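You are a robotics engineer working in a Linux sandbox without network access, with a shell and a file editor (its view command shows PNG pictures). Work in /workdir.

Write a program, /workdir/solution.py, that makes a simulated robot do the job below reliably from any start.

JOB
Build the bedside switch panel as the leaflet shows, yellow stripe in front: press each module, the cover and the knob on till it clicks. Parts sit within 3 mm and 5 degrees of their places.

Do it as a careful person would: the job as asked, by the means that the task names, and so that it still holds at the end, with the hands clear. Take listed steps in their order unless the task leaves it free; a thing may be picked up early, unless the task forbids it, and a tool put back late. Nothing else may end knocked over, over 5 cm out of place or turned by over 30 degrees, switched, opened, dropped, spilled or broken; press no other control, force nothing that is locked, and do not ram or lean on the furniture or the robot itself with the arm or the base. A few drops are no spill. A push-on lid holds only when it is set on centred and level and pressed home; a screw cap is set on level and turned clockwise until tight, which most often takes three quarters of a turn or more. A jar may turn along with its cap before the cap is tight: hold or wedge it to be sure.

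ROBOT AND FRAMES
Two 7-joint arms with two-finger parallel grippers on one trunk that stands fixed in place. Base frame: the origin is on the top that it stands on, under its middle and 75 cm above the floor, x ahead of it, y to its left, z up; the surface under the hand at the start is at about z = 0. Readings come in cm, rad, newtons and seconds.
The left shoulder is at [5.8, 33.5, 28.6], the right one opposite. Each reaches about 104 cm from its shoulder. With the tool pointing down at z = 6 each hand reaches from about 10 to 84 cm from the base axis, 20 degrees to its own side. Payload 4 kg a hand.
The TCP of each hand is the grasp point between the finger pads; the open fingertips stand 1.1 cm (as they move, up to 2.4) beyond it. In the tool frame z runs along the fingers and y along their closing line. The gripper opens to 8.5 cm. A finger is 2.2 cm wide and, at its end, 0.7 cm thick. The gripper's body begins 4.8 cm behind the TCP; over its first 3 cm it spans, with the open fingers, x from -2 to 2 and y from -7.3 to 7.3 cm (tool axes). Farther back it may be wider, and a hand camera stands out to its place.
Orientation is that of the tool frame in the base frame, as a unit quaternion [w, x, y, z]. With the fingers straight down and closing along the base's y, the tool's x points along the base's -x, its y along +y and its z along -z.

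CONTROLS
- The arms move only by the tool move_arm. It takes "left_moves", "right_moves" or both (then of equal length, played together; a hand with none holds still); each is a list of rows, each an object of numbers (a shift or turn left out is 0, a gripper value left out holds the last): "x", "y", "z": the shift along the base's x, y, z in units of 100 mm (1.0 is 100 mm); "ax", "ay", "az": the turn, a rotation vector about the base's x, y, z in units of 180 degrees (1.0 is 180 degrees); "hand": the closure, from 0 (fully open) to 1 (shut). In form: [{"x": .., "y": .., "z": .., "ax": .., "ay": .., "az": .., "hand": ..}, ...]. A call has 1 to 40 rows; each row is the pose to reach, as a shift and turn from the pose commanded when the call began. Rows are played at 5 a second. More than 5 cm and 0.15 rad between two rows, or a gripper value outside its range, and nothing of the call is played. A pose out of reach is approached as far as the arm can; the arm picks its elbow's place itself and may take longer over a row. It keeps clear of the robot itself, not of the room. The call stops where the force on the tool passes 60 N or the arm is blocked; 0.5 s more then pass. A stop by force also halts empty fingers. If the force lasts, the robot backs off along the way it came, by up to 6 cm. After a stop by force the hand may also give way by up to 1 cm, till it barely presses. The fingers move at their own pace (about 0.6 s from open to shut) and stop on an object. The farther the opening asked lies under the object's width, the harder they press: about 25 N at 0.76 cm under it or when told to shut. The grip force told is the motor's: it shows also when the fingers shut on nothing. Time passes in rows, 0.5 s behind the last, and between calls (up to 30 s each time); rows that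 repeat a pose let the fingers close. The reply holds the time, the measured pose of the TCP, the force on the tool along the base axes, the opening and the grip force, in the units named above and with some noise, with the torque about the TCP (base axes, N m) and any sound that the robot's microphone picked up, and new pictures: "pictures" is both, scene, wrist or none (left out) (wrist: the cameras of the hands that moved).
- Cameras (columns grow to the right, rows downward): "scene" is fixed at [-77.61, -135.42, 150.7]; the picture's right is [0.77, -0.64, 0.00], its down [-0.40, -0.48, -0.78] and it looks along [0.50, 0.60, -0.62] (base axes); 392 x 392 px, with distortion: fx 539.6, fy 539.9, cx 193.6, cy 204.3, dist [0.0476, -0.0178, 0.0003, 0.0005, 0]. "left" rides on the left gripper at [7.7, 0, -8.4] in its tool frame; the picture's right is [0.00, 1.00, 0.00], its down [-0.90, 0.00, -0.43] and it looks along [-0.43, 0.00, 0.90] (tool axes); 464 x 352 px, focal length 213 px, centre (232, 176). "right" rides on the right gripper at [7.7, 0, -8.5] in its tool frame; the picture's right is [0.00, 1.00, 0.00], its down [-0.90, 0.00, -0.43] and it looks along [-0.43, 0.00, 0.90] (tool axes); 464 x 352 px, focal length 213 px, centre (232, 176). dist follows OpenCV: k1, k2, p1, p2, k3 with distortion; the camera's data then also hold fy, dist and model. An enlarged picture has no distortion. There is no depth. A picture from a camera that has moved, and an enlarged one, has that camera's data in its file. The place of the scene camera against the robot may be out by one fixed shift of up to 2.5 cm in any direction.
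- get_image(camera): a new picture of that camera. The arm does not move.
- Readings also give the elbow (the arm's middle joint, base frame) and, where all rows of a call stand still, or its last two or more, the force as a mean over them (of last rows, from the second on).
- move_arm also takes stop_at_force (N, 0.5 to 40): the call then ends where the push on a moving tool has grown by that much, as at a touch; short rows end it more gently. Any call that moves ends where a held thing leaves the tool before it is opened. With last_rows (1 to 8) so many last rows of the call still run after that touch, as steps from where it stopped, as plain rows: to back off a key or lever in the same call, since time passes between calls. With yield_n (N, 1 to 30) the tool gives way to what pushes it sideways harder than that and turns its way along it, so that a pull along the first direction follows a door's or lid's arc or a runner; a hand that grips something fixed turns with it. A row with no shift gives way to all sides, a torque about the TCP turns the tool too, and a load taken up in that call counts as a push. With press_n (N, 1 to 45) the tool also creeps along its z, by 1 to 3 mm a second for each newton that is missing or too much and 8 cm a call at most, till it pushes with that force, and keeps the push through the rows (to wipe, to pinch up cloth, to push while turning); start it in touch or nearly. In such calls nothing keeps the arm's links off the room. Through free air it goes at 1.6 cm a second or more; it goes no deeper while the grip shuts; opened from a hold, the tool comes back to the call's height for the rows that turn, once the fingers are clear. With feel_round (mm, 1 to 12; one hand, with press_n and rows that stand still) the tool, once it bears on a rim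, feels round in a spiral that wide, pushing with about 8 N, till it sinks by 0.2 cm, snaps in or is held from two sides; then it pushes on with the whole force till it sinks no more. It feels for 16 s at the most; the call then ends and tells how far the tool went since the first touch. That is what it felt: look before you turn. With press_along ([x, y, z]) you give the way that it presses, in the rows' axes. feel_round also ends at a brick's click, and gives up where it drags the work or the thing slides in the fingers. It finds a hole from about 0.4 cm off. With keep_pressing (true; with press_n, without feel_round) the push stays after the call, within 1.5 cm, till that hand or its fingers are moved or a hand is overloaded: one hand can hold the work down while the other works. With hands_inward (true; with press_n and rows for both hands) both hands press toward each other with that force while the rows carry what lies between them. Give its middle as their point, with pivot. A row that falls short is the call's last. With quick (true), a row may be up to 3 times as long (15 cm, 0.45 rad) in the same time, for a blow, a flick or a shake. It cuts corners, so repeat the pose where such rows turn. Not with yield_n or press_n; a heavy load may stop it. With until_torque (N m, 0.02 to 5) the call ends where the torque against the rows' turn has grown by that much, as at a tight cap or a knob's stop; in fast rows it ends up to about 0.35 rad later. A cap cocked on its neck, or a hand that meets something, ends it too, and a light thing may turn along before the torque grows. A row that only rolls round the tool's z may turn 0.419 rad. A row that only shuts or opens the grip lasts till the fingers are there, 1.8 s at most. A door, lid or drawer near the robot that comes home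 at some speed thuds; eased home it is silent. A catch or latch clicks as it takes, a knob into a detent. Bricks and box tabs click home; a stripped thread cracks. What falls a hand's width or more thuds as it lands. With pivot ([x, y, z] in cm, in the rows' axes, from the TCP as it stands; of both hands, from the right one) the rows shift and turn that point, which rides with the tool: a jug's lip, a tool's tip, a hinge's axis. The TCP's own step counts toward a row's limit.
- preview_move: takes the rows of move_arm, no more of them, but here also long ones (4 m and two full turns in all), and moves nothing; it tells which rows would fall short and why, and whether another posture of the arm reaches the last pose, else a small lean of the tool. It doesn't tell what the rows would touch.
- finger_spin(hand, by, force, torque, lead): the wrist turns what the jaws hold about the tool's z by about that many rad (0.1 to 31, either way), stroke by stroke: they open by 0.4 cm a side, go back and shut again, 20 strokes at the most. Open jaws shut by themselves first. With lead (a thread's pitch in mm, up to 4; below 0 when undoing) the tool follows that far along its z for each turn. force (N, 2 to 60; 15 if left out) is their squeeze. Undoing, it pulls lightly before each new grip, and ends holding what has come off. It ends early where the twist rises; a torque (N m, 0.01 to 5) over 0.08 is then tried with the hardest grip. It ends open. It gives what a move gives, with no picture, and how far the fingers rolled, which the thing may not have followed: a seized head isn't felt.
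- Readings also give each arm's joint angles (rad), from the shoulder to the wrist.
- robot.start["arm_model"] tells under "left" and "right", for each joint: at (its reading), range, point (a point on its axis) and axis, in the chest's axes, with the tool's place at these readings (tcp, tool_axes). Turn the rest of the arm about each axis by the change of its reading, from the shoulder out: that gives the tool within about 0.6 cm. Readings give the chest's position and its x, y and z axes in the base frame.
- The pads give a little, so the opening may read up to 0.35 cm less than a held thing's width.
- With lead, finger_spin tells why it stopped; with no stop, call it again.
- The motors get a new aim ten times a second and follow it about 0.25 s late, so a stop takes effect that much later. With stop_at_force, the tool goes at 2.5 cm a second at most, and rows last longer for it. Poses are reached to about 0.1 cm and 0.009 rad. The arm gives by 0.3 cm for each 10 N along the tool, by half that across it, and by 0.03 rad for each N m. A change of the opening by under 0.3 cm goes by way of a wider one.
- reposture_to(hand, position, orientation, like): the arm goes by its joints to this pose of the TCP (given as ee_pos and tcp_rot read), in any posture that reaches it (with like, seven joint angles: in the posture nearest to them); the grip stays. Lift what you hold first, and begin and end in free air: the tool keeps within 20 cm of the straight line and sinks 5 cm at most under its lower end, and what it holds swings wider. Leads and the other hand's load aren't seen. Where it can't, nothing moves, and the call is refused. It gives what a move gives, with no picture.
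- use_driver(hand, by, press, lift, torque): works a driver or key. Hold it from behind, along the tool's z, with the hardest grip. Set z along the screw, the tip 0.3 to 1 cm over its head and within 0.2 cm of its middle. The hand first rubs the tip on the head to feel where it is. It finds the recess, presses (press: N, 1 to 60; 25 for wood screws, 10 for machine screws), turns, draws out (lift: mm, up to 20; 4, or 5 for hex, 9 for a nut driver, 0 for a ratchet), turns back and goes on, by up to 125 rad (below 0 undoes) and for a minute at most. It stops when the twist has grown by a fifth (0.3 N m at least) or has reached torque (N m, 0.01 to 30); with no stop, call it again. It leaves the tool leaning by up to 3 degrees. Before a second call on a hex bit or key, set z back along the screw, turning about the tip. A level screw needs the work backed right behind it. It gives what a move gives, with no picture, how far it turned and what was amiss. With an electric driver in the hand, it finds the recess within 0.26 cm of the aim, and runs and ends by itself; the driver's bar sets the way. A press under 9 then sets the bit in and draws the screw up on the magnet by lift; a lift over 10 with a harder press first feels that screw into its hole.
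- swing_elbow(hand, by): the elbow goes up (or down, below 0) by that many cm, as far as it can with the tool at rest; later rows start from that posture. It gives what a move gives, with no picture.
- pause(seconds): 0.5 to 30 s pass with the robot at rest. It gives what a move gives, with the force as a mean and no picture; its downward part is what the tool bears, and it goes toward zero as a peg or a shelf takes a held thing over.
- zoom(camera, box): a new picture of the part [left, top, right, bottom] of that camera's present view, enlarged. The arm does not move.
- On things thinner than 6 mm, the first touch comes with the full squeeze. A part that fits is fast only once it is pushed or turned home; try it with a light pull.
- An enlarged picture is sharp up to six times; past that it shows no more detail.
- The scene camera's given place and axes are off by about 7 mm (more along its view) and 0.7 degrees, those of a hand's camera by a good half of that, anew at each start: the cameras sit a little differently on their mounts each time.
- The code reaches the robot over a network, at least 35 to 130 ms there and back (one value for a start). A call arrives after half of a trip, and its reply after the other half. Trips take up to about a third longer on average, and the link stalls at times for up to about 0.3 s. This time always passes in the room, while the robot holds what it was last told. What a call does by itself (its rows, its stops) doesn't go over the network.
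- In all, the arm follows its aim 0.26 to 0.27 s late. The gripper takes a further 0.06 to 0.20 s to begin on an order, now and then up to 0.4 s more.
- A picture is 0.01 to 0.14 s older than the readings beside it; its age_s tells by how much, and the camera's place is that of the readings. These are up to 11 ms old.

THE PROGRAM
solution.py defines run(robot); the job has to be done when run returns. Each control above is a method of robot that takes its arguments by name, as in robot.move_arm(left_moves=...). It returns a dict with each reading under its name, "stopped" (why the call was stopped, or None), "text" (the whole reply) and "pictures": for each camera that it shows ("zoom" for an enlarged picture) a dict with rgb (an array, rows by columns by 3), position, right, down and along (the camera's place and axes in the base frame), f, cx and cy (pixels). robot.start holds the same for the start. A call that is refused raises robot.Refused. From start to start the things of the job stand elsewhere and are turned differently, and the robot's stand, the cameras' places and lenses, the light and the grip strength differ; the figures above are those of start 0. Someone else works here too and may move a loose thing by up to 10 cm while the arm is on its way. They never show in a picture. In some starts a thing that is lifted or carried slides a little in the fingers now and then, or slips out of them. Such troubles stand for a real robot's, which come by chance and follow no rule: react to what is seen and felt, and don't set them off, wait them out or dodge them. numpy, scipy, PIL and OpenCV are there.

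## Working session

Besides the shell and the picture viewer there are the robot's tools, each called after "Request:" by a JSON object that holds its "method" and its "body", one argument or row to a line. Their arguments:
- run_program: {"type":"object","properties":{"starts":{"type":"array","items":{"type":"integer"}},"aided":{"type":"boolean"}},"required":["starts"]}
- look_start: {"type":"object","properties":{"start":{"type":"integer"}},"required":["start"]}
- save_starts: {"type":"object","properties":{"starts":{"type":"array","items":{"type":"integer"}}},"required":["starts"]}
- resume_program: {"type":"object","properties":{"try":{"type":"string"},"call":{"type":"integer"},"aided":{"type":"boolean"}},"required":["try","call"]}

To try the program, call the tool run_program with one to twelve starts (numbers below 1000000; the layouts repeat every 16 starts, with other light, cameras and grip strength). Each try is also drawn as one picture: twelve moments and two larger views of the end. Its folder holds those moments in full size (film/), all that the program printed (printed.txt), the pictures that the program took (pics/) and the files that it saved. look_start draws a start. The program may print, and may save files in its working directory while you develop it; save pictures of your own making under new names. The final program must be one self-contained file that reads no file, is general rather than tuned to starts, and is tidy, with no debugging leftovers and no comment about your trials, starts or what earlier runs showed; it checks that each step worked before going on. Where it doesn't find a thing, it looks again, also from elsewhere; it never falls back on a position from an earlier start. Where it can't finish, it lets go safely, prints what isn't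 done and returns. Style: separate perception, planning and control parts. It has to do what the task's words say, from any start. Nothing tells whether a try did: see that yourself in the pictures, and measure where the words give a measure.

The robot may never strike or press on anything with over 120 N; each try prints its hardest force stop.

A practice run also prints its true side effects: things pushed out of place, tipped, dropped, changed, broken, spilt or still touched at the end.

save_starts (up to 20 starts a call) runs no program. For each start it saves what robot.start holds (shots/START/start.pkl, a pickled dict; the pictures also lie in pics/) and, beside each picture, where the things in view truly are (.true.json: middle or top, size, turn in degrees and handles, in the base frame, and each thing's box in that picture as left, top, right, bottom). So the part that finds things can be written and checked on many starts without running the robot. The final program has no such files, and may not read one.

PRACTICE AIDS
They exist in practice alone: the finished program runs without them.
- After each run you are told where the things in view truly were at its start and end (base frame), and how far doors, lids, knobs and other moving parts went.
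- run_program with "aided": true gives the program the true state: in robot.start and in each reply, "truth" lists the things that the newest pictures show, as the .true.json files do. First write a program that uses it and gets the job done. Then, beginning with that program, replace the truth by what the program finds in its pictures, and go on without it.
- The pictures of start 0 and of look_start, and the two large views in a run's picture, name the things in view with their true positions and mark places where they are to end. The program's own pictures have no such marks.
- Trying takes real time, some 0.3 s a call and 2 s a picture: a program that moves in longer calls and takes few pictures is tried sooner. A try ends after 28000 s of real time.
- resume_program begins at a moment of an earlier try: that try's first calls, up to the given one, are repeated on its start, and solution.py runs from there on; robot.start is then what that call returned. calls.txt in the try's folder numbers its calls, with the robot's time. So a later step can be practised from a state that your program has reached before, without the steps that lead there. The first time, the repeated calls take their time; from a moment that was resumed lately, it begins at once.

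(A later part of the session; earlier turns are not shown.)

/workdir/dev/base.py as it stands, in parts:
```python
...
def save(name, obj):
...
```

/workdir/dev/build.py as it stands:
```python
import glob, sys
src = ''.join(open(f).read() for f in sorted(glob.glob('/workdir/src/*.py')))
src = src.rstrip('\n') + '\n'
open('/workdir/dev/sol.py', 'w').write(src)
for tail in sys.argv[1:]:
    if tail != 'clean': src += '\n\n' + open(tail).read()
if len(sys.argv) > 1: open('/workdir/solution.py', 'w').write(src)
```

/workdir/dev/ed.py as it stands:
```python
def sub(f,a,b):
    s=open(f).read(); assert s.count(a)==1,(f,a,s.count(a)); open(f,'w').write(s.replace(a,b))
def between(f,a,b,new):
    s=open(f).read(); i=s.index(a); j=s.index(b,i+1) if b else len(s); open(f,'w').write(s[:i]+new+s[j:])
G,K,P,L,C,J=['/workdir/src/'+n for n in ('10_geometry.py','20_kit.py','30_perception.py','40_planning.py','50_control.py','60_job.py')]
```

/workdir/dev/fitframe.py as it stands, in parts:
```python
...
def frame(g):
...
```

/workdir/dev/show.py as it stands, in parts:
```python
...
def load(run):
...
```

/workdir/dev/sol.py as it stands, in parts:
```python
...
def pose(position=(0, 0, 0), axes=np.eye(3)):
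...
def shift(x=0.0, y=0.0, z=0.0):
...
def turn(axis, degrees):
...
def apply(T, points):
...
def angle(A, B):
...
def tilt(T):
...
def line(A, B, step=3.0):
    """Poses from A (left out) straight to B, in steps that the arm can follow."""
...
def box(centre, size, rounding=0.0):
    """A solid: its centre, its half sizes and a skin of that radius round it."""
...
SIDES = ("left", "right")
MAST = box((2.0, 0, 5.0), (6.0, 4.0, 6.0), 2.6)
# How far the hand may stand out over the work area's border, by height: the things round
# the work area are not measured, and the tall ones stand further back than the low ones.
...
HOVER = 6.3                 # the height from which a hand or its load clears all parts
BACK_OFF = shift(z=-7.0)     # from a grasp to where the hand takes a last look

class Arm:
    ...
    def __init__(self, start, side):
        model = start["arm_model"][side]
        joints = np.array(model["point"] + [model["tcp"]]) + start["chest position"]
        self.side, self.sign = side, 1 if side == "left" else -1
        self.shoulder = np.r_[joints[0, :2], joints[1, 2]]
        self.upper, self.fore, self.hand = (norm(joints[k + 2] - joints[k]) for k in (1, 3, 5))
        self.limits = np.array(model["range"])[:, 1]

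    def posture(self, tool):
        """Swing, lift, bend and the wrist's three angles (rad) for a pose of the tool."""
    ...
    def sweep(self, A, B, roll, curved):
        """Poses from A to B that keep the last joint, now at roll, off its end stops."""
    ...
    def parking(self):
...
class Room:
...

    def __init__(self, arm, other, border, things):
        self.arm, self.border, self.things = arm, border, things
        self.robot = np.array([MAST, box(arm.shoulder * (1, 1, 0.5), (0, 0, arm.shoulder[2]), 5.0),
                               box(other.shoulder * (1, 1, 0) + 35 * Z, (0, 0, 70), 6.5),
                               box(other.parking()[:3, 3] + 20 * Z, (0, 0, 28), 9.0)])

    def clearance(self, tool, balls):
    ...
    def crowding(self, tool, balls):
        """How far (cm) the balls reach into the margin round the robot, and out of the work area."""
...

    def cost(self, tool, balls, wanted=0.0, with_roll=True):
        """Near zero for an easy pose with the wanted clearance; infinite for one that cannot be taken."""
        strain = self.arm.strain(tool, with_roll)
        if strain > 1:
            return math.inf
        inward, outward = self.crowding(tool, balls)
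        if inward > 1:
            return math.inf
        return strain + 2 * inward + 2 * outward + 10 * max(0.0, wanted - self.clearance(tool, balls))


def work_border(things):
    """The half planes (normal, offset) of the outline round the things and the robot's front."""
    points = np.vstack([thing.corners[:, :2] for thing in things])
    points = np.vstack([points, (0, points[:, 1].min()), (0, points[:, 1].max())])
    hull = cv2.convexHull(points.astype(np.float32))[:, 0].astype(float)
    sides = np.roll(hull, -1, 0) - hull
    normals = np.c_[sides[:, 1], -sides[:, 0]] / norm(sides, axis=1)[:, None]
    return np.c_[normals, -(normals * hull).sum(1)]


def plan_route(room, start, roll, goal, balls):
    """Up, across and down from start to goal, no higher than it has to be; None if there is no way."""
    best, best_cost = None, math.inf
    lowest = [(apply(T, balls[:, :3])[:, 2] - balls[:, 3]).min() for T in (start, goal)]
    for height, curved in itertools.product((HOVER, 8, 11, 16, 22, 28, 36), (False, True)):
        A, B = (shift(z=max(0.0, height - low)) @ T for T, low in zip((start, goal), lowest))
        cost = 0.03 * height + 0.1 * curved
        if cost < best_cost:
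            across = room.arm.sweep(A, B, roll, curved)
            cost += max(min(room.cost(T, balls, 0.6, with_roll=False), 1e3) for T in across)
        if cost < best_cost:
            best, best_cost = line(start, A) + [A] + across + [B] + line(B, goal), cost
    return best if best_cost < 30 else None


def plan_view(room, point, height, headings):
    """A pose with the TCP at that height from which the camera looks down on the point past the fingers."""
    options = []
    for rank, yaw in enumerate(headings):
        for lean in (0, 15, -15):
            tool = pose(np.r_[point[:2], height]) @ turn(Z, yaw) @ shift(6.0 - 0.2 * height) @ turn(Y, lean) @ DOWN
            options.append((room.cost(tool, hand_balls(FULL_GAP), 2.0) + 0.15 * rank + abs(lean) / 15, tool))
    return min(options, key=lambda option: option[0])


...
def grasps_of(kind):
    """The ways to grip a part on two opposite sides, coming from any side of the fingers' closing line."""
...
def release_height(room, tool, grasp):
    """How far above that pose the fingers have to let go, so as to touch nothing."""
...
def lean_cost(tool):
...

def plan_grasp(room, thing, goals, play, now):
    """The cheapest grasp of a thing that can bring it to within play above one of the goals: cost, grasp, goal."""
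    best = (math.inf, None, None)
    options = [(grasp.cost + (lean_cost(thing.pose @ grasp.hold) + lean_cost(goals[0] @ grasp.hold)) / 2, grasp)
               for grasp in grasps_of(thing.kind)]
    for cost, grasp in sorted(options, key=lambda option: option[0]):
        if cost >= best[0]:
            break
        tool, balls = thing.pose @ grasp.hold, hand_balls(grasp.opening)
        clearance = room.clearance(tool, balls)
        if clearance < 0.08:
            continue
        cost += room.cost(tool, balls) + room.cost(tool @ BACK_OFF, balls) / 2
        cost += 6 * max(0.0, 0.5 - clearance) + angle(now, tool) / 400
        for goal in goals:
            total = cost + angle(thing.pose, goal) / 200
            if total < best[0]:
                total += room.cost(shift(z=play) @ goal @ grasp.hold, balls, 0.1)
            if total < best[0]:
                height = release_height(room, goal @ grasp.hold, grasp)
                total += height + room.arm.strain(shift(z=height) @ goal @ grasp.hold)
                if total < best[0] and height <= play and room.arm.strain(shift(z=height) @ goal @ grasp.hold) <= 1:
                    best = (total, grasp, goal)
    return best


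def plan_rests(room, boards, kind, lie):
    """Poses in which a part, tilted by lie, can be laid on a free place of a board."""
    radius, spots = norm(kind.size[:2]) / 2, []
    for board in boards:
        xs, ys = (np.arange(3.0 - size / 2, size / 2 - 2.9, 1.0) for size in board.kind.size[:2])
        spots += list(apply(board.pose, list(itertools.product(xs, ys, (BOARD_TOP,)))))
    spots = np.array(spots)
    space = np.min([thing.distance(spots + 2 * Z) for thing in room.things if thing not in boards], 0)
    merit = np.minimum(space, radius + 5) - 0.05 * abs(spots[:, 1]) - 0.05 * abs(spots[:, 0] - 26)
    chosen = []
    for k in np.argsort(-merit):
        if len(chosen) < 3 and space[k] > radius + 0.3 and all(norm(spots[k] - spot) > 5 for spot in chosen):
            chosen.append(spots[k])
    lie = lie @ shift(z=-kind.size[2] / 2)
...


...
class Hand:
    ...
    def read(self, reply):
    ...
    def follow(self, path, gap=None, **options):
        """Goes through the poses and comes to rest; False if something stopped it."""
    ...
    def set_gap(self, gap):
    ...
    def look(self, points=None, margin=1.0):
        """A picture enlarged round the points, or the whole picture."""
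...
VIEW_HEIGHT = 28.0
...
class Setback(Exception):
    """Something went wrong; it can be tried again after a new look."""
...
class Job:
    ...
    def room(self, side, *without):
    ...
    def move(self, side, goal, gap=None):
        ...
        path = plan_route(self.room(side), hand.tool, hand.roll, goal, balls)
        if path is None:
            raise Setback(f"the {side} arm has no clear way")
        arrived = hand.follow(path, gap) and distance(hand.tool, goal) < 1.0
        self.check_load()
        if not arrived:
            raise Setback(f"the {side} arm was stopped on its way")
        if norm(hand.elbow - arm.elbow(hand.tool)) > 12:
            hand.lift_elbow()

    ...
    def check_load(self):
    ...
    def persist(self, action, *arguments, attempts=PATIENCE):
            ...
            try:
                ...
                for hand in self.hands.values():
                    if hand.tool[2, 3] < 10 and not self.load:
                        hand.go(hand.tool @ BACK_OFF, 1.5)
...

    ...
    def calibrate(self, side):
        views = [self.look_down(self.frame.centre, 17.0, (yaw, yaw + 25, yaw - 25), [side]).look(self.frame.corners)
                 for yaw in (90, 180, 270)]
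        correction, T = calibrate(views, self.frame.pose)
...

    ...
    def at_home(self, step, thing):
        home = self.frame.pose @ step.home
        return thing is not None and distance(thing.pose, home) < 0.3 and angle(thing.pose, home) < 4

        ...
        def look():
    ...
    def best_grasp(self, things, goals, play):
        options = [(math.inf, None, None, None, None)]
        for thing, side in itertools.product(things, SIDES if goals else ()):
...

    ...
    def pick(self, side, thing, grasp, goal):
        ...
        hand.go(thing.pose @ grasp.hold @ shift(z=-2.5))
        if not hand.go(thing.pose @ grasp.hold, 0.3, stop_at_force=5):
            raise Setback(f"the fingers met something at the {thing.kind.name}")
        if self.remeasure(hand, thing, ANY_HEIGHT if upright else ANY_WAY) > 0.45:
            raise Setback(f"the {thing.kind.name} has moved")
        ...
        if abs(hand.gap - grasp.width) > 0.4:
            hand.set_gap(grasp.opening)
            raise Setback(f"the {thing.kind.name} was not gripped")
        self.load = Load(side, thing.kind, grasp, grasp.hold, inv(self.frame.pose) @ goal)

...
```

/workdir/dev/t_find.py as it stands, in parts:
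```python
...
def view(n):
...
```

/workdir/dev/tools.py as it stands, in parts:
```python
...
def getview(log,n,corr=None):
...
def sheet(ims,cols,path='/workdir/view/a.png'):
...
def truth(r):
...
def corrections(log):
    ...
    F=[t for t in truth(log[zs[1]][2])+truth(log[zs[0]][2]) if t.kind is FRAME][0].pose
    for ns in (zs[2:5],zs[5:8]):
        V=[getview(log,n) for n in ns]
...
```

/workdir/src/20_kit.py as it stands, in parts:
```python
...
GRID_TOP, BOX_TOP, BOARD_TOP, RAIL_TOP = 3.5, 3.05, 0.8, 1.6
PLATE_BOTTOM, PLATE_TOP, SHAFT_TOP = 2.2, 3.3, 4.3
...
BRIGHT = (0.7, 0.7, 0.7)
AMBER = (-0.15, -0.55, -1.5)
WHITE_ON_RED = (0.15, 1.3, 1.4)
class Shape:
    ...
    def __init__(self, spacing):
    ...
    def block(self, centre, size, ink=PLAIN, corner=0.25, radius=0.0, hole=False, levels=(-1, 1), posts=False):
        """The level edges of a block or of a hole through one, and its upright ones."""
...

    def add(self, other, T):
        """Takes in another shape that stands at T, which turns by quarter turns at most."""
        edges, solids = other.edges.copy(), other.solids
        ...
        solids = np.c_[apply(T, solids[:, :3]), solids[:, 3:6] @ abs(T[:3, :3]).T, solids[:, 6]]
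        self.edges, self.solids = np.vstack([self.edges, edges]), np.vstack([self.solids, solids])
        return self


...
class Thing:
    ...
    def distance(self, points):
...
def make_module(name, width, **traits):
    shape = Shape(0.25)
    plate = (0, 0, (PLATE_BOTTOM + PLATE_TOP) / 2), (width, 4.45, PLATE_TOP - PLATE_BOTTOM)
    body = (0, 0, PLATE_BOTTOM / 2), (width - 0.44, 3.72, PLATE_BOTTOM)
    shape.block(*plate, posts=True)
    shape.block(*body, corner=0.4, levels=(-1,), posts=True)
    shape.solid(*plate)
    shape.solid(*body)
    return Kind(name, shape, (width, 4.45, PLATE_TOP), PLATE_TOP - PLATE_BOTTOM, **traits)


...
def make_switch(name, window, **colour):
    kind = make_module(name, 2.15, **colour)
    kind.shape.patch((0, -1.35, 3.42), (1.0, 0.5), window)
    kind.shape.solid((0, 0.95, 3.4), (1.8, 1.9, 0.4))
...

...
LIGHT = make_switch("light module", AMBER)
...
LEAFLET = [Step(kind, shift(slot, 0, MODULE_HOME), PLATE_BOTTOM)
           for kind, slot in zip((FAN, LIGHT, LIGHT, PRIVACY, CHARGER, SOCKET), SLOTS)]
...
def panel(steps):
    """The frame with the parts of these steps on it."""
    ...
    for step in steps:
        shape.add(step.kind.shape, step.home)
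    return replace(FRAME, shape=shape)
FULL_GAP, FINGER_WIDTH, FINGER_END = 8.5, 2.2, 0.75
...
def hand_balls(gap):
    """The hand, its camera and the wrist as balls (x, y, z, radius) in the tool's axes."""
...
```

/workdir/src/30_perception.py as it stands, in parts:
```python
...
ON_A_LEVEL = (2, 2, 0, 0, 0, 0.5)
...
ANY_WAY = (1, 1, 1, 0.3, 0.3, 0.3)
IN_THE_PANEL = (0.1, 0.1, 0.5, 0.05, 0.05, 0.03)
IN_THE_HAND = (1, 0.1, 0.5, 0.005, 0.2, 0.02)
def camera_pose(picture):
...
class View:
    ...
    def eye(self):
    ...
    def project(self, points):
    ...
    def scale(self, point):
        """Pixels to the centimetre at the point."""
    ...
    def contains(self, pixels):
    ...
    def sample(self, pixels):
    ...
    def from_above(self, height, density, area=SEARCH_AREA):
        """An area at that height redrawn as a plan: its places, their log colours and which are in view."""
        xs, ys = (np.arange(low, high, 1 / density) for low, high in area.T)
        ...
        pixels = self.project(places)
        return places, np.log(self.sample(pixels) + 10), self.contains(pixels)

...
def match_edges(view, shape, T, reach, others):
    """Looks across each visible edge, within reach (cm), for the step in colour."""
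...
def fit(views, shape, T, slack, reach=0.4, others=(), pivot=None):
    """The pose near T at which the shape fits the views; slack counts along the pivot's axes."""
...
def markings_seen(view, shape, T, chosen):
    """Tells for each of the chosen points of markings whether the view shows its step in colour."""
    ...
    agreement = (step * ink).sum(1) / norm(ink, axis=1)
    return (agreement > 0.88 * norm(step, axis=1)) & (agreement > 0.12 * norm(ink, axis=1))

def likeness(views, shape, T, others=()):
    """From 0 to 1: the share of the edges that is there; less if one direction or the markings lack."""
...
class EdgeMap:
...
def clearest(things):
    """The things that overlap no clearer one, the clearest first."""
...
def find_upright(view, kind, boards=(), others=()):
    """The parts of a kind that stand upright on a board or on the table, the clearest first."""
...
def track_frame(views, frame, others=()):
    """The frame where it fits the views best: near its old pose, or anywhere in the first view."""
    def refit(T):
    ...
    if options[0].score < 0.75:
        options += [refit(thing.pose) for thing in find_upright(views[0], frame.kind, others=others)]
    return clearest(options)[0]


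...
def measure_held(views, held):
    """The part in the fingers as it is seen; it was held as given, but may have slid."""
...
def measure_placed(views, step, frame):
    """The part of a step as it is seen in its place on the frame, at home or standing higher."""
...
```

```bash
cd /workdir/dev; export OMP_NUM_THREADS=1; python3 - <<'E'
from ed import *
sub(K,'''(width, 4.45, PLATE_TOP - PLATE_BOTTOM)
    body = (0, 0, PLATE_BOTTOM / 2), (width - 0.44, 3.72, PLATE_BOTTOM)
    shape.block(*plate, posts=True)
    shape.block(*body, corner=0.4, levels=(-1,), posts=True)''','''(width, 4.48, PLATE_TOP - PLATE_BOTTOM)
    body = (0, 0, PLATE_BOTTOM / 2), (width - 0.3, 3.81, PLATE_BOTTOM)
    shape.block(*plate, radius=0.11, posts=True)
    shape.block(*body, corner=0.4, radius=0.25, levels=(-1,), posts=True)''')
sub(K,'(width, 4.45, PLATE_TOP), PLATE','(width, 4.48, PLATE_TOP), PLATE')
s=open(K).read().replace('4.38)','4.44)').replace('2.15,','2.19,').replace('-1.35, 3.42','-1.35, 3.39'); open(K,'w').write(s)
sub(K,'''        self.edges, self.solids = np.vstack([self.edges, edges]), np.vstack([self.solids, solids])
        return self
''','''        self.edges, self.solids = np.vstack([self.edges, edges[edges[:, 2] > above]]), np.vstack([self.solids, solids])
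        return self
''')
sub(K,'''    def add(self, other, T):
        """Takes in another shape that stands at T, which turns by quarter turns at most."""''','''    def add(self, other, T, above=0.0):
        """Takes in another shape that stands at T, square to this one, and its edges above that height."""''')
sub(K,'shape.add(step.kind.shape, step.home)','shape.add(step.kind.shape, step.home, GRID_TOP + 0.1)')
sub(P,'''        return places, np.log(self.sample(pixels) + 10), self.contains(pixels)''','''        steep = self.eye[2] - height > 0.42 * norm(places - self.eye, axis=2)
        return places, np.log(self.sample(pixels) + 10), self.contains(pixels) & steep''')
sub(P,'''its places, their log colours and which are in view."""''','''its places, their log colours and which are in good view."""''')
sub(P,'''near its old pose, or anywhere in the first view."""''','''at its old pose, or in the first view as far as it may have been moved."""''')
sub(P,'''        options += [refit(thing.pose) for thing in find_upright(views[0], frame.kind, others=others)]
    return clearest(options)[0]''','''        options += [refit(thing.pose) for thing in find_upright(views[0], frame.kind, others=others)
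                    if distance(thing.pose, frame.pose) < 14]
    return max(options, key=lambda option: option.score)''')
sub(L,'''    def __init__(self, arm, other, border, things):
        self.arm, self.border, self.things = arm, border, things
        self.robot = np.array([MAST, box(arm.shoulder * (1, 1, 0.5), (0, 0, arm.shoulder[2]), 5.0),
                               box(other.shoulder * (1, 1, 0) + 35 * Z, (0, 0, 70), 6.5),
                               box(other.parking()[:3, 3] + 20 * Z, (0, 0, 28), 9.0)])
''','''    def __init__(self, arm, other, border, things):
        self.arm, self.border, self.things = arm, border, things
        columns = [box(shoulder * (1, 1, 0.5), (0, 0, shoulder[2]), 5.0) for shoulder in (arm.shoulder, other.shoulder)]
        self.robot = np.array(columns + [MAST, box(other.shoulder + 20 * Z, (0, 0, 44), 6.5),
                                         box(other.parking()[:3, 3] + 20 * Z, (0, 0, 28), 9.0)])
''')
between(L,'    def cost(self, tool','def work_border','''    def cost(self, tool, balls, wanted=0.0, with_roll=True):
        """Near zero for an easy pose with the wanted clearance; over IMPOSSIBLE for one that cannot be taken."""
        strain = self.arm.strain(tool, with_roll)
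        inward, outward = self.crowding(tool, balls)
        cost = strain + 2 * inward + 2 * outward + 10 * max(0.0, wanted - self.clearance(tool, balls))
        return cost + IMPOSSIBLE * ((strain > 1) + (inward > 1))

    def bad_luck(self, tool):
        """A cost for each time that the arm has failed at about this pose."""
        return 3.0 * sum(distance(tool, old) < 3 and angle(tool, old) < 20 for old in self.arm.failures)


''')
sub(L,'''        self.limits = np.array(model["range"])[:, 1]
''','''        self.limits = np.array(model["range"])[:, 1]
        self.failures = []      # poses of the tool at which something went wrong
''')
sub(L,'''BACK_OFF = shift''','''IMPOSSIBLE = 20.0
BACK_OFF = shift''')
between(L,'def plan_route(','def plan_view(','''def plan_route(room, start, roll, goal, balls):
    """Up, across and down from start to goal, no higher than it has to be; None if there is no way."""
    best, best_cost, best_worst = None, math.inf, math.inf
    lowest = [(apply(T, balls[:, :3])[:, 2] - balls[:, 3]).min() for T in (start, goal)]
    for height, curved in itertools.product((HOVER, 8, 11, 16, 22, 28, 36), (False, True)):
        A, B = (shift(z=max(0.0, height - low)) @ T for T, low in zip((start, goal), lowest))
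        cost = 0.03 * height + 0.1 * curved
        if cost < best_cost:
            across = room.arm.sweep(A, B, roll, curved)
            costs = [room.cost(T, balls, 0.6, with_roll=False) for T in across]
            cost += max(costs) + np.mean(costs)
        if cost < best_cost:
            best, best_cost, best_worst = line(start, A) + [A] + across + [B] + line(B, goal), cost, max(costs)
    return best if best_worst < 0.8 * IMPOSSIBLE + room.cost(start, balls) else None


''')
sub(L,'''            options.append((room.cost(tool, hand_balls(FULL_GAP), 2.0) + 0.15 * rank + abs(lean) / 15, tool))''','''            cost = room.cost(tool, hand_balls(FULL_GAP), 2.0) + room.bad_luck(tool)
            options.append((cost + 0.15 * rank + abs(lean) / 15, tool))''')
between(L,'def plan_grasp(','def plan_rests(','''def plan_grasp(room, thing, goals, play, now):
    """The cheapest grasp of a thing that can bring it to within play above one of the goals: cost, grasp, goal."""
    def hand_cost(tool, balls):
        away = tool @ BACK_OFF
        return (room.cost(tool, balls, 0.1) + room.cost(away, balls)) * 0.75 + room.bad_luck(tool) + room.bad_luck(away)

    best = (IMPOSSIBLE, None, None)
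    options = [(grasp.cost + (lean_cost(thing.pose @ grasp.hold) + lean_cost(goals[0] @ grasp.hold)) / 2, grasp)
               for grasp in grasps_of(thing.kind)]
    for cost, grasp in sorted(options, key=lambda option: option[0]):
        if cost >= best[0]:
            break
        tool, balls = thing.pose @ grasp.hold, hand_balls(grasp.opening)
        clearance = room.clearance(tool, balls)
        if clearance < 0.08:
            continue
        cost += hand_cost(tool, balls) + 6 * max(0.0, 0.5 - clearance) + angle(now, tool) / 400
        for goal in goals:
            total, height = cost + angle(thing.pose, goal) / 200, 0.0
            if total + room.arm.strain(goal @ grasp.hold) < best[0]:
                height = release_height(room, goal @ grasp.hold, grasp)
                total += height + hand_cost(shift(z=height) @ goal @ grasp.hold, balls)
                if total < best[0] and height <= play:
                    best = (total, grasp, goal)
    return best


''')
sub(J,'''        if path is None:
            raise Setback(f"the {side} arm has no clear way")
        arrived = hand.follow(path, gap) and distance(hand.tool, goal) < 1.0
        self.check_load()
        if not arrived:
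            raise Setback(f"the {side} arm was stopped on its way")
''','''        arrived = path and hand.follow(path, gap) and distance(hand.tool, goal) < 1.0 and angle(hand.tool, goal) < 4
        self.check_load()
        if not arrived:
            arm.failures.append(goal)
            raise Setback(f"the {side} arm was stopped on its way" if path else f"the {side} arm has no clear way")
''')
sub(J,'if hand.tool[2, 3] < 10 and not self.load:','if hand.tool[2, 3] < 7.5 and not self.load:')
sub(J,'options = [(math.inf, None, None, None, None)]','options = [(IMPOSSIBLE, None, None, None, None)]')
sub(J,'''stop_at_force=5):
            raise''','''stop_at_force=5):
            self.arms[side].failures.append(hand.tool)
            raise''')
sub(J,'''            hand.set_gap(grasp.opening)
            raise''','''            hand.set_gap(grasp.opening)
            self.arms[side].failures.append(hand.tool)
            raise''')
E
python3 build.py; cat > t3.py <<'E'
from tools import *
log=show.load('11:6'); corr,F=corrections(log)
V=[getview(log,n,corr) for n in (77,78)]
fr=Thing(panel(LEAFLET[:2]),F)
held=measure_held(V,Thing(LIGHT,shift(21.22,1.32,6.37)@turn(Z,-91))); print(held.pose[:3,3],held.score,[t['centre'] for t in V[0].truth if 'light' in t['name']])
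f=track_frame(V,fr,[held]); print(f.pose[:3,3],f.score,[likeness([v],f.kind.shape,f.pose,[held]) for v in V])
for v in V:
    m=match_edges(v,f.kind.shape,f.pose,.08,[held]); sh=f.kind.shape
    sight=apply(inv(f.pose),v.eye)-sh.points[m.chosen]; pl=sh.marked[m.chosen]&(sight[:,2]>.4*norm(sight,axis=1))
    print(markings_seen(v,sh,f.pose,m.chosen[pl]).astype(int))
print(log[231][2]['text'][-700:])
for run,ns in (('11:6',(48,67)),('11:0',(50,70,91))):
  log=show.load(run); corr,F=corrections(log)
  for k,n in enumerate(ns):
    V=[getview(log,n+i,corr) for i in (0,1)]; fr=Thing(panel(LEAFLET[:k]),F); p=measure_placed(V,LEAFLET[k],fr); fr=track_frame(V,fr,[p]); p=measure_placed(V,LEAFLET[k],fr)
    print((inv(fr.pose@LEAFLET[k].home)@p.pose)[:3,3],tilt(p.pose),p.score,fr.score)
E
python3 t3.py; cat t_plan.py | head -30
```

```text
[21.24  1.14  6.4 ] 0.8742138364779874 [[21.0, 3.4, 3.1], [21.0, 1.1, 8.1]]
[21.17  0.21  0.  ] 0.3956521739130435 [np.float64(0.33207547169811324), np.float64(0.48205128205128206)]
[0 0 0 0 0 0 0 0 0 0 0 0 0 0 0 0 1 1 1 1 0 0 0 0 0 0 0 0 0 0 0 0 0 0 0 0 0 0 0 0 0 0 0 1 0 0 0 0 0 0 0 1 1]
[0 0 0 0 0 0 0 0 0 0 1 1 1 1 0 1 1 1 1 0 0 0 0 0 0 0 0 0 0 0 0 0 0 0 0 0 1 1 1]
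0.089, 0.105, 0.129, 1.321, -0.014, 1.716, 0.216]
left_elbow: [10.58, 33.37, 70.36]
right_ee_pos: [19.28, -10.47, 14.62]
right_tcp_rot: [0.196, 0.915, 0.102, 0.338]
right_wrist_force: [-0.3, 0.2, 0.1]
right_wrist_torque: [-0.01, -0.01, 0.0]
right_finger_gap: 4.68
right_grip_force: 0.0
right_joint angles: [1.609, 0.529, -0.237, 2.241, 0.791, 1.147, -2.251]
right_elbow: [5.73, -11.95, 64.97]
right hand out of reach, approached as far as the arm can: row 16 (row 16: the arm would meet the robot's body; short by 0.7 cm and 0.017 rad)
right joints allow a turn about the tool's z of: [0.524, -5.934]
chest position: [0.01, -0.0, 28.58]
chest axes: [[1.0, 0.0, 0.0], [0.0, 1.0, 0.0], [0.0, 0.0, 1.0]]
[-0.07  0.01  0.15] 0.4716315425649507 0.9877675840978593 0.9457013574660633
[ 0.04 -0.    0.2 ] 3.5674402111821735 0.9238095238095239 0.9480213903743314
[-0.04 -0.    0.12] 0.3371166149791493 0.9847094801223242 0.9424333836098543
[-0.02  0.02  0.18] 3.0520433773214504 0.9107142857142857 0.9776728209531987
[0.07 0.01 0.2 ] 2.4024774127047026 0.9005681818181818 0.8906874080302712
import sys; sys.path.insert(0,'dev')
from sol import *
import pickle, json, glob, time
np.set_printoptions(precision=2,suppress=True,linewidth=170)
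st=pickle.load(open('shots/0/start.pkl','rb'))
a=Arm(st,'left'); print(a.shoulder,a.upper,a.fore,a.hand)
T=pose([24.57,3.26,11.62],Rotation.from_quat([-0.7,0.714,0,-0.001]).as_matrix()); print(a.posture(T),a.elbow(T),'real',[0.953, 0.391, -0.072, 2.098, 0.042, 0.654, 0.539])
b=Arm(st,'right'); T=pose([30.02,-29.93,31.89])@DOWN; print(b.posture(T),b.elbow(T),'real',[-0.065, -0.15, -0.155, 1.955, -0.024, 1.335, 3.06])
print(angle(a.sweep(T,T,3.0,False)[-1],T))
```

```bash
cd /workdir/dev; export OMP_NUM_THREADS=1; cat > t3.py <<'E'
from tools import *
import collections
S=collections.defaultdict(list)
for run in ('10:0','10:6','10:12','10:10','11:0','11:6'):
    log=show.load(run); corr,F=corrections(log)
    zs=[k for k,(name,kw,r) in enumerate(log) if name=='zoom']
    for n in zs[2:30]:
        v=getview(log,n,corr); TT=truth(v.truth)
        for t in TT:
            if t.tilt>2 or not t.kind.shape.marked.any() or not v.contains(v.project(t.centre)) or v.scale(t.centre)<8: continue
            sh=t.kind.shape; o=[x for x in TT if x is not t]; T=fit([v],sh,t.pose,ON_A_LEVEL,.3,o)
            m=match_edges(v,sh,T,.08,o); sight=apply(inv(T),v.eye)-sh.points[m.chosen]; c=m.chosen[sh.marked[m.chosen]&(sight[:,2]>.4*norm(sight,axis=1))]
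            if len(c)<6: continue
            i,o=(v.sample(v.project(apply(T,sh.points[c]+by*sh.out[c]))) for by in (-sh.depth[c],max(.18,1.5/v.scale(T[:3,3]))))
            S[t.kind.name].append(np.median(np.log((i+10)/(o+10)),0))
for k,a in S.items():
    a=np.array(a); u=a/norm(a,axis=1,keepdims=True); m=u.mean(0); m/=norm(m)
    print(k,len(a),np.median(a,0),m,'cos pct',np.percentile(u@m,(1,5,20)),'size',np.percentile(norm(a,axis=1),(1,5,50)))
log=show.load('11:0'); print([(t['name'],t['centre'],t['tilt'],t['foot_top_z']) for t in log[91][2]['truth'] if 'module' in t['name'] or 'frame' in t['name']])
E
python3 t3.py
```

```text
frame 74 [-0.18 -0.37 -1.25] [-0.12 -0.27 -0.95] cos pct [0.84 0.89 0.99] size [0.82 1.05 1.32]
three pin module 9 [-1.1  -1.1  -1.07] [-0.59 -0.58 -0.57] cos pct [1. 1. 1.] size [1.86 1.86 1.88]
fan module 42 [-1.17 -1.19 -1.18] [-0.57 -0.58 -0.58] cos pct [1. 1. 1.] size [0.95 1.07 2.06]
light module 49 [-0.02 -0.42 -1.1 ] [-0.02 -0.36 -0.93] cos pct [0.99 0.99 0.99] size [0.53 0.61 1.2 ]
privacy module 12 [0.21 1.15 1.17] [0.13 0.7  0.7 ] cos pct [1. 1. 1.] size [1.24 1.24 1.66]
charger module 6 [-0.89 -0.92 -0.94] [-0.56 -0.58 -0.59] cos pct [1. 1. 1.] size [1.52 1.53 1.59]
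[('switch frame', [24.6, -0.2, 1.8], 0, [0.0, 3.5]), ('fan module', [24.7, 6.5, 3.5], 0, [1.3, 5.6]), ('light module', [24.7, 3.1, 3.1], 1, [1.3, 4.9]), ('light module', [24.6, 0.9, 3.1], 1, [1.3, 5.0]), ('privacy module', [29.3, 31.0, 2.6], 0, [0.8, 4.4]), ('charger module', [29.5, 24.6, 2.5], 0, [0.8, 4.1]), ('three pin module', [22.0, -22.0, 2.5], 0, [0.8, 4.1]), ('module board', [26.5, 25.5, 0.4], 0, [0.0, 0.8])]
```

```bash
cd /workdir; python3 -c "
from PIL import Image
a=Image.open('shots/3/pics/'+sorted(f for f in __import__('os').listdir('shots/3/pics') if 'scene' in f and f.endswith('png'))[0]).resize((784,784),Image.BICUBIC); a.point(lambda v:min(255,int(v*1.5))).save('view/a.png')"
```

```text
(no output)
```

View /workdir/view/a.png

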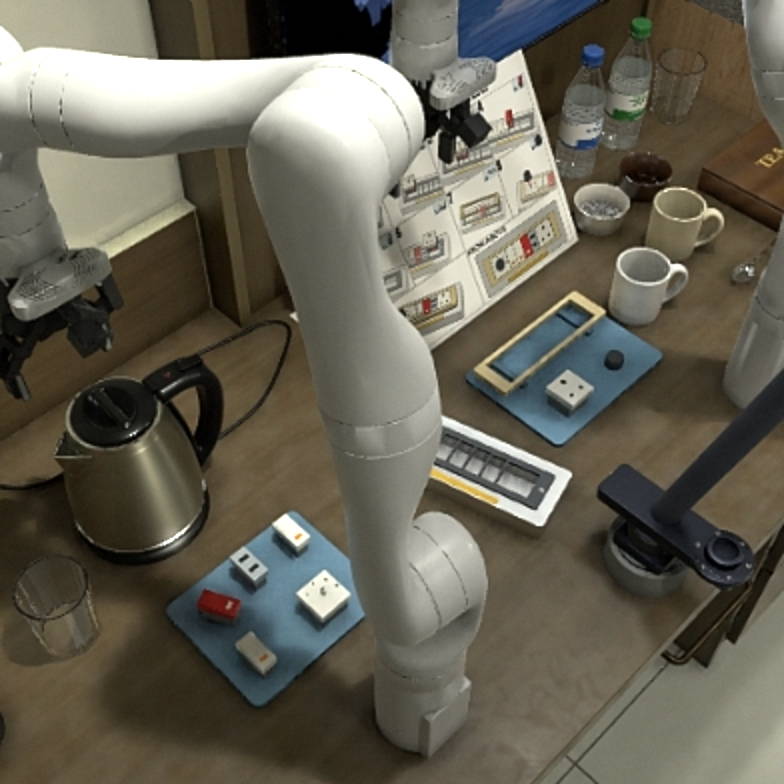

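```bash
cd /workdir/dev; cat > t3.py <<'E'
from tools import *
import pickle
ims=[]
for s in (3,0,1,5):
    st=pickle.load(open(f'../shots/{s}/start.pkl','rb')); p=st['pictures']['scene']; print(p['position'])
    im=cv2.resize(np.clip(p['rgb']*1.6,0,255).astype(np.uint8),None,fx=1.5,fy=1.5,interpolation=cv2.INTER_CUBIC)
    for z in range(0,90,10):
      for x,col in ((0,(255,0,0)),(-10,(0,255,0))):
        q=apply(inv(camera_pose(p)),[x,0,z]); uv=(np.array([p['cx'],p['cy']])+p['f']*q[:2]/q[2])*1.5
        cv2.circle(im,tuple(int(c) for c in uv),3,col,-1)
    ims.append(im)
sheet(ims,2)
E
python3 t3.py
```

```text
[-26.92  70.93 112.71]
[ -77.61 -135.42  150.7 ]
[-28.51  65.82  74.05]
[ -48.34 -106.99  127.63]
```

View /workdir/view/a.png

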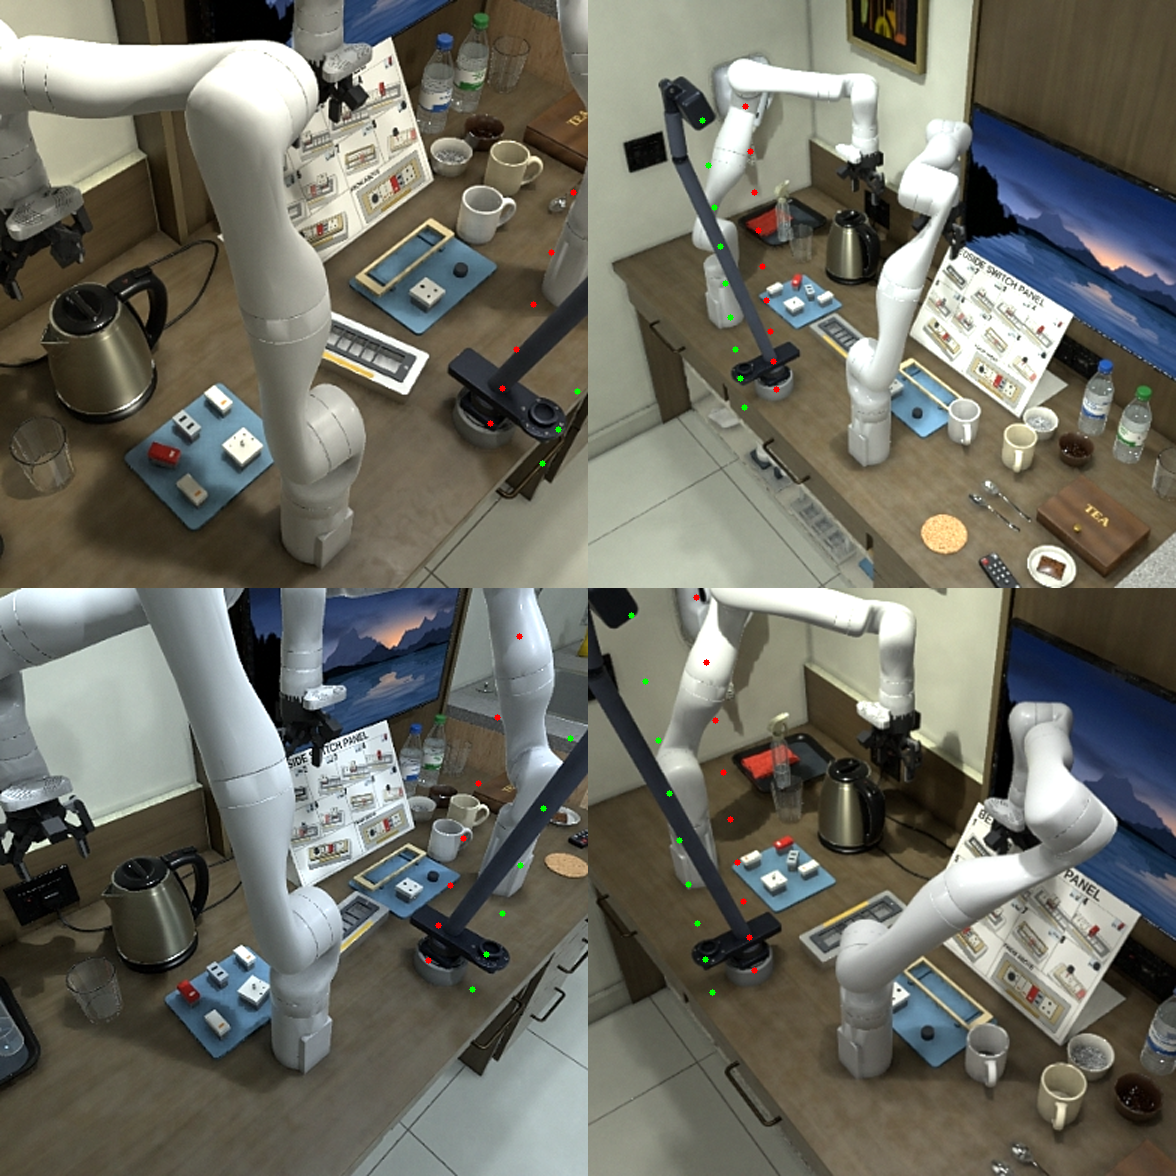

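```bash
cd /workdir/dev; export OMP_NUM_THREADS=1; python3 - <<'E'
from ed import *
sub(L,'''MAST = box((2.0, 0, 5.0), (6.0, 4.0, 6.0), 2.6)
''','''# The robot's middle: a foot, and a pole that leans backward.
MAST = [box((2.0, 0, 5.0), (6.0, 4.0, 6.0), 2.6)] + [box((1.2 - 0.225 * z, 0, z), (2.3, 0, 10), 3.0) for z in range(15, 60, 10)]
''')
sub(L,'np.array(columns + [MAST, box(other.shoulder + 20 * Z, (0, 0, 44), 6.5),\n                                         box','np.array(columns + MAST + [box(other.shoulder + 20 * Z, (0, 0, 44), 6.5),\n                                                box')
sub(K,'AMBER = (-0.15, -0.55, -1.5)','AMBER = (-0.08, -0.38, -1.2)')
sub(P,'agreement > 0.88 * norm','agreement > 0.84 * norm')
sub(P,'IN_THE_PANEL = (0.1, 0.1, 0.5, 0.05, 0.05, 0.03)','IN_THE_PANEL = (0.05, 0.05, 0.5, 0.01, 0.01, 0.02)')
sub(J,'''self.frame.centre, 17.0, (yaw, yaw + 25, yaw - 25), [side]).look(self.frame.corners)
                 for yaw in (90, 180, 270)]''','''self.frame.centre, height, (yaw, yaw + 25, yaw - 25), [side]).look(self.frame.corners)
                 for yaw, height in ((180, VIEW_HEIGHT), (90, 13.0), (180, 13.0), (270, 13.0))]''')
sub(J,'distance(thing.pose, home) < 0.3 and angle(thing.pose, home) < 4','distance(thing.pose, home) < 0.4 and angle(thing.pose, home) < 5')
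sub('tools.py','for ns in (zs[2:5],zs[5:8]):','k=4 if log[zs[5]][1]["camera"]==log[zs[2]][1]["camera"] else 3\n    for ns in (zs[2:2+k],zs[2+k:2+2*k]):')
E
python3 build.py tail_rec.py; python3 t3.py >/dev/null
```

```text
(no output)
```

Request:
{"method": "run_program", "body": {
  "starts": [0,6,12],
  "aided": true
}}

```text
start 0: the program ran to its end; ended at 3575 s after 1330 calls; force stops 0; side effects: none; picture: runs/012_start0/film.png
truly, at the start (base frame, cm): switch frame middle [24.6, -0.2, 1.8], turned -91.0 degrees; fan module middle [22.0, 22.0, 3.0], turned -90.0 degrees; light module middle [31.0, 19.0, 2.6], turned -90.0 degrees; light module middle [22.0, 32.0, 2.6], turned -90.0 degrees; privacy module middle [29.3, 31.0, 2.6], turned -52.0 degrees; charger module middle [29.5, 24.6, 2.5], turned 158.0 degrees; three pin module middle [22.0, -22.0, 2.5], turned -90.0 degrees; fan knob middle [22.0, -32.0, 1.6], turned -90.0 degrees; cover plate middle [31.0, -27.0, 2.1], turned -90.0 degrees; kettle switch middle [47.8, 18.4, 19.7], turned to 0.0 degrees (shut 0.0, open 14.0); kettle lid middle [48.4, 28.6, 19.2], turned to -0.0 degrees (shut 0.0, open 80.0); kettle middle [48.2, 25.8, 10.8], turned -93.0 degrees; switch panel leaflet middle [51.2, -27.7, 13.3], turned -90.0 degrees; kettle base middle [48.3, 28.5, 1.2], turned -93.0 degrees; kettle cord middle [59.2, 15.6, 0.4]; kettle plug middle [67.9, 41.0, 7.0], turned -90.0 degrees
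truly, at the end (base frame, cm): switch frame middle [24.6, -0.2, 1.8], turned -91.0 degrees; fan module middle [24.7, 6.5, 3.5], turned -92.0 degrees; light module middle [24.7, 3.1, 3.1], turned -91.0 degrees; light module middle [21.6, 19.3, 1.9], turned -90.0 degrees; privacy module middle [29.3, 31.0, 2.6], turned -52.0 degrees; charger module middle [29.5, 24.6, 2.5], turned 158.0 degrees; three pin module middle [22.0, -22.0, 2.5], turned -90.0 degrees; fan knob middle [22.0, -32.0, 1.6], turned -90.0 degrees; cover plate middle [31.0, -27.0, 2.1], turned -90.0 degrees; kettle lid middle [48.4, 28.6, 19.2], turned to -0.0 degrees (shut 0.0, open 80.0); hair dryer middle [46.0, 72.4, 41.8], turned -89.0 degrees; kettle switch middle [47.8, 18.4, 19.7], turned to 0.0 degrees (shut 0.0, open 14.0); lid middle [53.5, -62.0, 21.0], turned -80.0 degrees; coiled cord middle [42.3, 74.1, 26.4]; switch panel leaflet middle [51.2, -27.7, 13.3], turned -90.0 degrees; kettle middle [48.2, 25.8, 10.8], turned -93.0 degrees
truly, parts that move: kettle switch turns from 0 (shut) to 14 (open) degrees: 0 at the start, 0 to 0 on the way, 0 at the end; kettle lid turns from 0 (shut) to 80 (open) degrees: -0 at the start, -0 to -0 on the way, -0 at the end; middle desk drawer slides from 0 (shut) to 350 (open) mm: 0 at the start, 0 to 0 on the way, 0 at the end; left desk drawer slides from 0 (shut) to 350 (open) mm: 0 at the start, 0 to 0 on the way, 0 at the end
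Setback: the light module is no longer where it was.
Setback: the light module slipped out of the fingers.
Setback: no way was found to grip the light module.
Setback: no way was found to grip the light module.
Setback: no way was found to grip the light module.
Setback: no way was found to grip the light module.
Setback: no way was found to grip the light module.
Setback: no way was found to grip the light module.
Setback: no way was found to grip the light module.
Setback: no way was found to grip the light module.
Setback: no way was found to grip the light module.
Setback: the light module slipped out of the fingers.
Setback: no way was found to grip the light module.
Setback: no way was found to grip the light module.
Setback: no way was found to grip the light module.
Not done: light module, privacy module, charger module, three pin module, cover, knob.
calls 1331 pictures 407 cpu 1025

start 6: the program ran to its end; ended at 647 s after 306 calls; force stops 0; side effects: none; picture: runs/012_start6/film.png
truly, at the start (base frame, cm): switch frame middle [21.0, 0.0, 1.8], turned -90.0 degrees; fan module middle [17.0, 22.0, 3.0], turned -90.0 degrees; light module middle [26.0, 19.0, 2.6], turned -90.0 degrees; light module middle [17.0, 32.0, 2.6], turned -90.0 degrees; privacy module middle [26.0, 32.0, 2.6], turned -90.0 degrees; charger module middle [26.0, 25.5, 2.5], turned -90.0 degrees; fan knob middle [17.0, -32.0, 1.6], turned -90.0 degrees; cover plate middle [26.0, -27.0, 2.1], turned -90.0 degrees; kettle switch middle [42.8, 18.4, 19.7], turned to 0.0 degrees (shut 0.0, open 14.0); kettle lid middle [43.4, 28.6, 19.2], turned to -0.0 degrees (shut 0.0, open 80.0); kettle middle [43.2, 25.8, 10.8], turned -93.0 degrees; switch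 panel leaflet middle [46.2, -27.5, 13.3], turned -90.0 degrees; kettle base middle [43.3, 28.5, 1.2], turned -93.0 degrees; kettle cord middle [54.2, 15.6, 0.4]; module board middle [21.5, 25.5, 0.4], turned -90.0 degrees; glass middle [35.5, 44.4, 5.0], turned -70.0 degrees
truly, at the end (base frame, cm): switch frame middle [21.3, -2.5, 1.8], turned -87.0 degrees; fan module middle [20.9, 4.2, 3.5], turned -87.0 degrees; light module middle [21.1, 0.9, 3.1], turned -87.0 degrees; light module middle [21.2, -1.4, 3.1], turned -87.0 degrees; privacy module middle [21.4, -3.6, 3.1], turned -87.0 degrees; charger module middle [21.5, -5.9, 3.0], turned 93.0 degrees; three pin module middle [21.6, -9.2, 3.0], turned -87.0 degrees; fan knob middle [20.9, 4.2, 5.4], turned -74.0 degrees; cover plate middle [21.3, -2.5, 4.0], turned -87.0 degrees; kettle lid middle [43.4, 28.6, 19.2], turned to -0.0 degrees (shut 0.0, open 80.0); lid middle [48.5, -62.0, 21.0], turned -80.0 degrees; kettle switch middle [42.8, 18.4, 19.7], turned to 0.0 degrees (shut 0.0, open 14.0); spray trigger middle [43.7, 58.9, 16.7], turned to -0.0 degrees (shut 0.0, open 20.0); switch panel leaflet middle [46.2, -27.5, 13.3], turned -90.0 degrees; coiled cord middle [37.3, 74.1, 26.4]; kettle middle [43.2, 25.8, 10.8], turned -93.0 degrees
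truly, parts that move: kettle switch turns from 0 (shut) to 14 (open) degrees: 0 at the start, 0 to 0 on the way, 0 at the end; kettle lid turns from 0 (shut) to 80 (open) degrees: -0 at the start, -0 to -0 on the way, -0 at the end; spray trigger turns from 0 (shut) to 20 (open) degrees: -0 at the start, -0 to -0 on the way, -0 at the end; middle desk drawer slides from 0 (shut) to 350 (open) mm: 0 at the start, 0 to 0 on the way, 0 at the end; left desk drawer slides from 0 (shut) to 350 (open) mm: 0 at the start, 0 to 0 on the way, 0 at the end
Setback: the light module was not gripped.
Setback: the left arm has no clear way.
Setback: the left arm has no clear way.
Setback: the left arm has no clear way.
Setback: the light module does not go in.
Setback: the frame is no longer where it was.
Setback: the privacy module is no longer where it was.
Setback: the left arm was stopped on its way.
The panel is built.
calls 307 pictures 110 cpu 114

start 12: the program ran to its end; ended at 500 s after 238 calls; force stops 0; side effects: none; picture: runs/012_start12/film.png
truly, at the start (base frame, cm): switch frame middle [19.8, -1.0, 1.8], turned 4.0 degrees; fan module middle [21.7, 20.1, 3.0], turned 106.0 degrees; light module middle [29.6, 20.6, 2.6], turned 32.0 degrees; light module middle [22.0, 32.0, 2.6], turned -90.0 degrees; privacy module middle [31.0, 32.0, 2.6], turned -90.0 degrees; charger module middle [31.0, 25.5, 2.5], turned -90.0 degrees; three pin module middle [22.6, -20.8, 2.5], turned -89.0 degrees; fan knob middle [22.8, -30.7, 1.6], turned -89.0 degrees; cover plate middle [31.7, -25.6, 2.1], turned -89.0 degrees; kettle switch middle [47.8, 18.4, 19.7], turned to 0.0 degrees (shut 0.0, open 14.0); kettle lid middle [48.4, 28.6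, 19.2], turned to -0.0 degrees (shut 0.0, open 80.0); kettle middle [48.2, 25.8, 10.8], turned -93.0 degrees; switch panel leaflet middle [51.2, -27.5, 13.3], turned -90.0 degrees; kettle base middle [48.3, 28.5, 1.2], turned -93.0 degrees; kettle cord middle [59.2, 15.6, 0.4]; kettle plug middle [67.9, 41.0, 7.0], turned -90.0 degrees
truly, at the end (base frame, cm): switch frame middle [21.7, 1.0, 1.8], turned -90.0 degrees; fan module middle [21.7, 7.7, 3.5], turned -90.0 degrees; light module middle [21.7, 2.1, 3.1], turned -90.0 degrees; light module middle [21.6, 4.4, 3.1], turned -90.0 degrees; privacy module middle [21.7, -0.1, 3.1], turned -90.0 degrees; charger module middle [21.6, -2.4, 3.0], turned -90.0 degrees; three pin module middle [21.7, -5.8, 3.0], turned -90.0 degrees; fan knob middle [21.7, 7.7, 5.4], turned -74.0 degrees; cover plate middle [21.7, 1.0, 4.0], turned -90.0 degrees; kettle lid middle [48.4, 28.6, 19.2], turned to -0.0 degrees (shut 0.0, open 80.0); kettle switch middle [47.8, 18.4, 19.7], turned to 0.0 degrees (shut 0.0, open 14.0); lid middle [53.5, -62.0, 21.0], turned -80.0 degrees; switch panel leaflet middle [51.2, -27.5, 13.3], turned -90.0 degrees; kettle middle [48.2, 25.8, 10.8], turned -93.0 degrees; glass middle [40.5, 44.4, 5.0], turned -70.0 degrees; spray bottle middle [48.4, 55.9, 10.3], turned -157.0 degrees
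truly, parts that move: kettle switch turns from 0 (shut) to 14 (open) degrees: 0 at the start, 0 to 0 on the way, 0 at the end; kettle lid turns from 0 (shut) to 80 (open) degrees: -0 at the start, -0 to -0 on the way, -0 at the end; middle desk drawer slides from 0 (shut) to 350 (open) mm: 0 at the start, 0 to 0 on the way, 0 at the end; left desk drawer slides from 0 (shut) to 350 (open) mm: 0 at the start, 0 to 0 on the way, 0 at the end
Setback: the fan module slipped out of the fingers.
The panel is built.
calls 239 pictures 74 cpu 56
```

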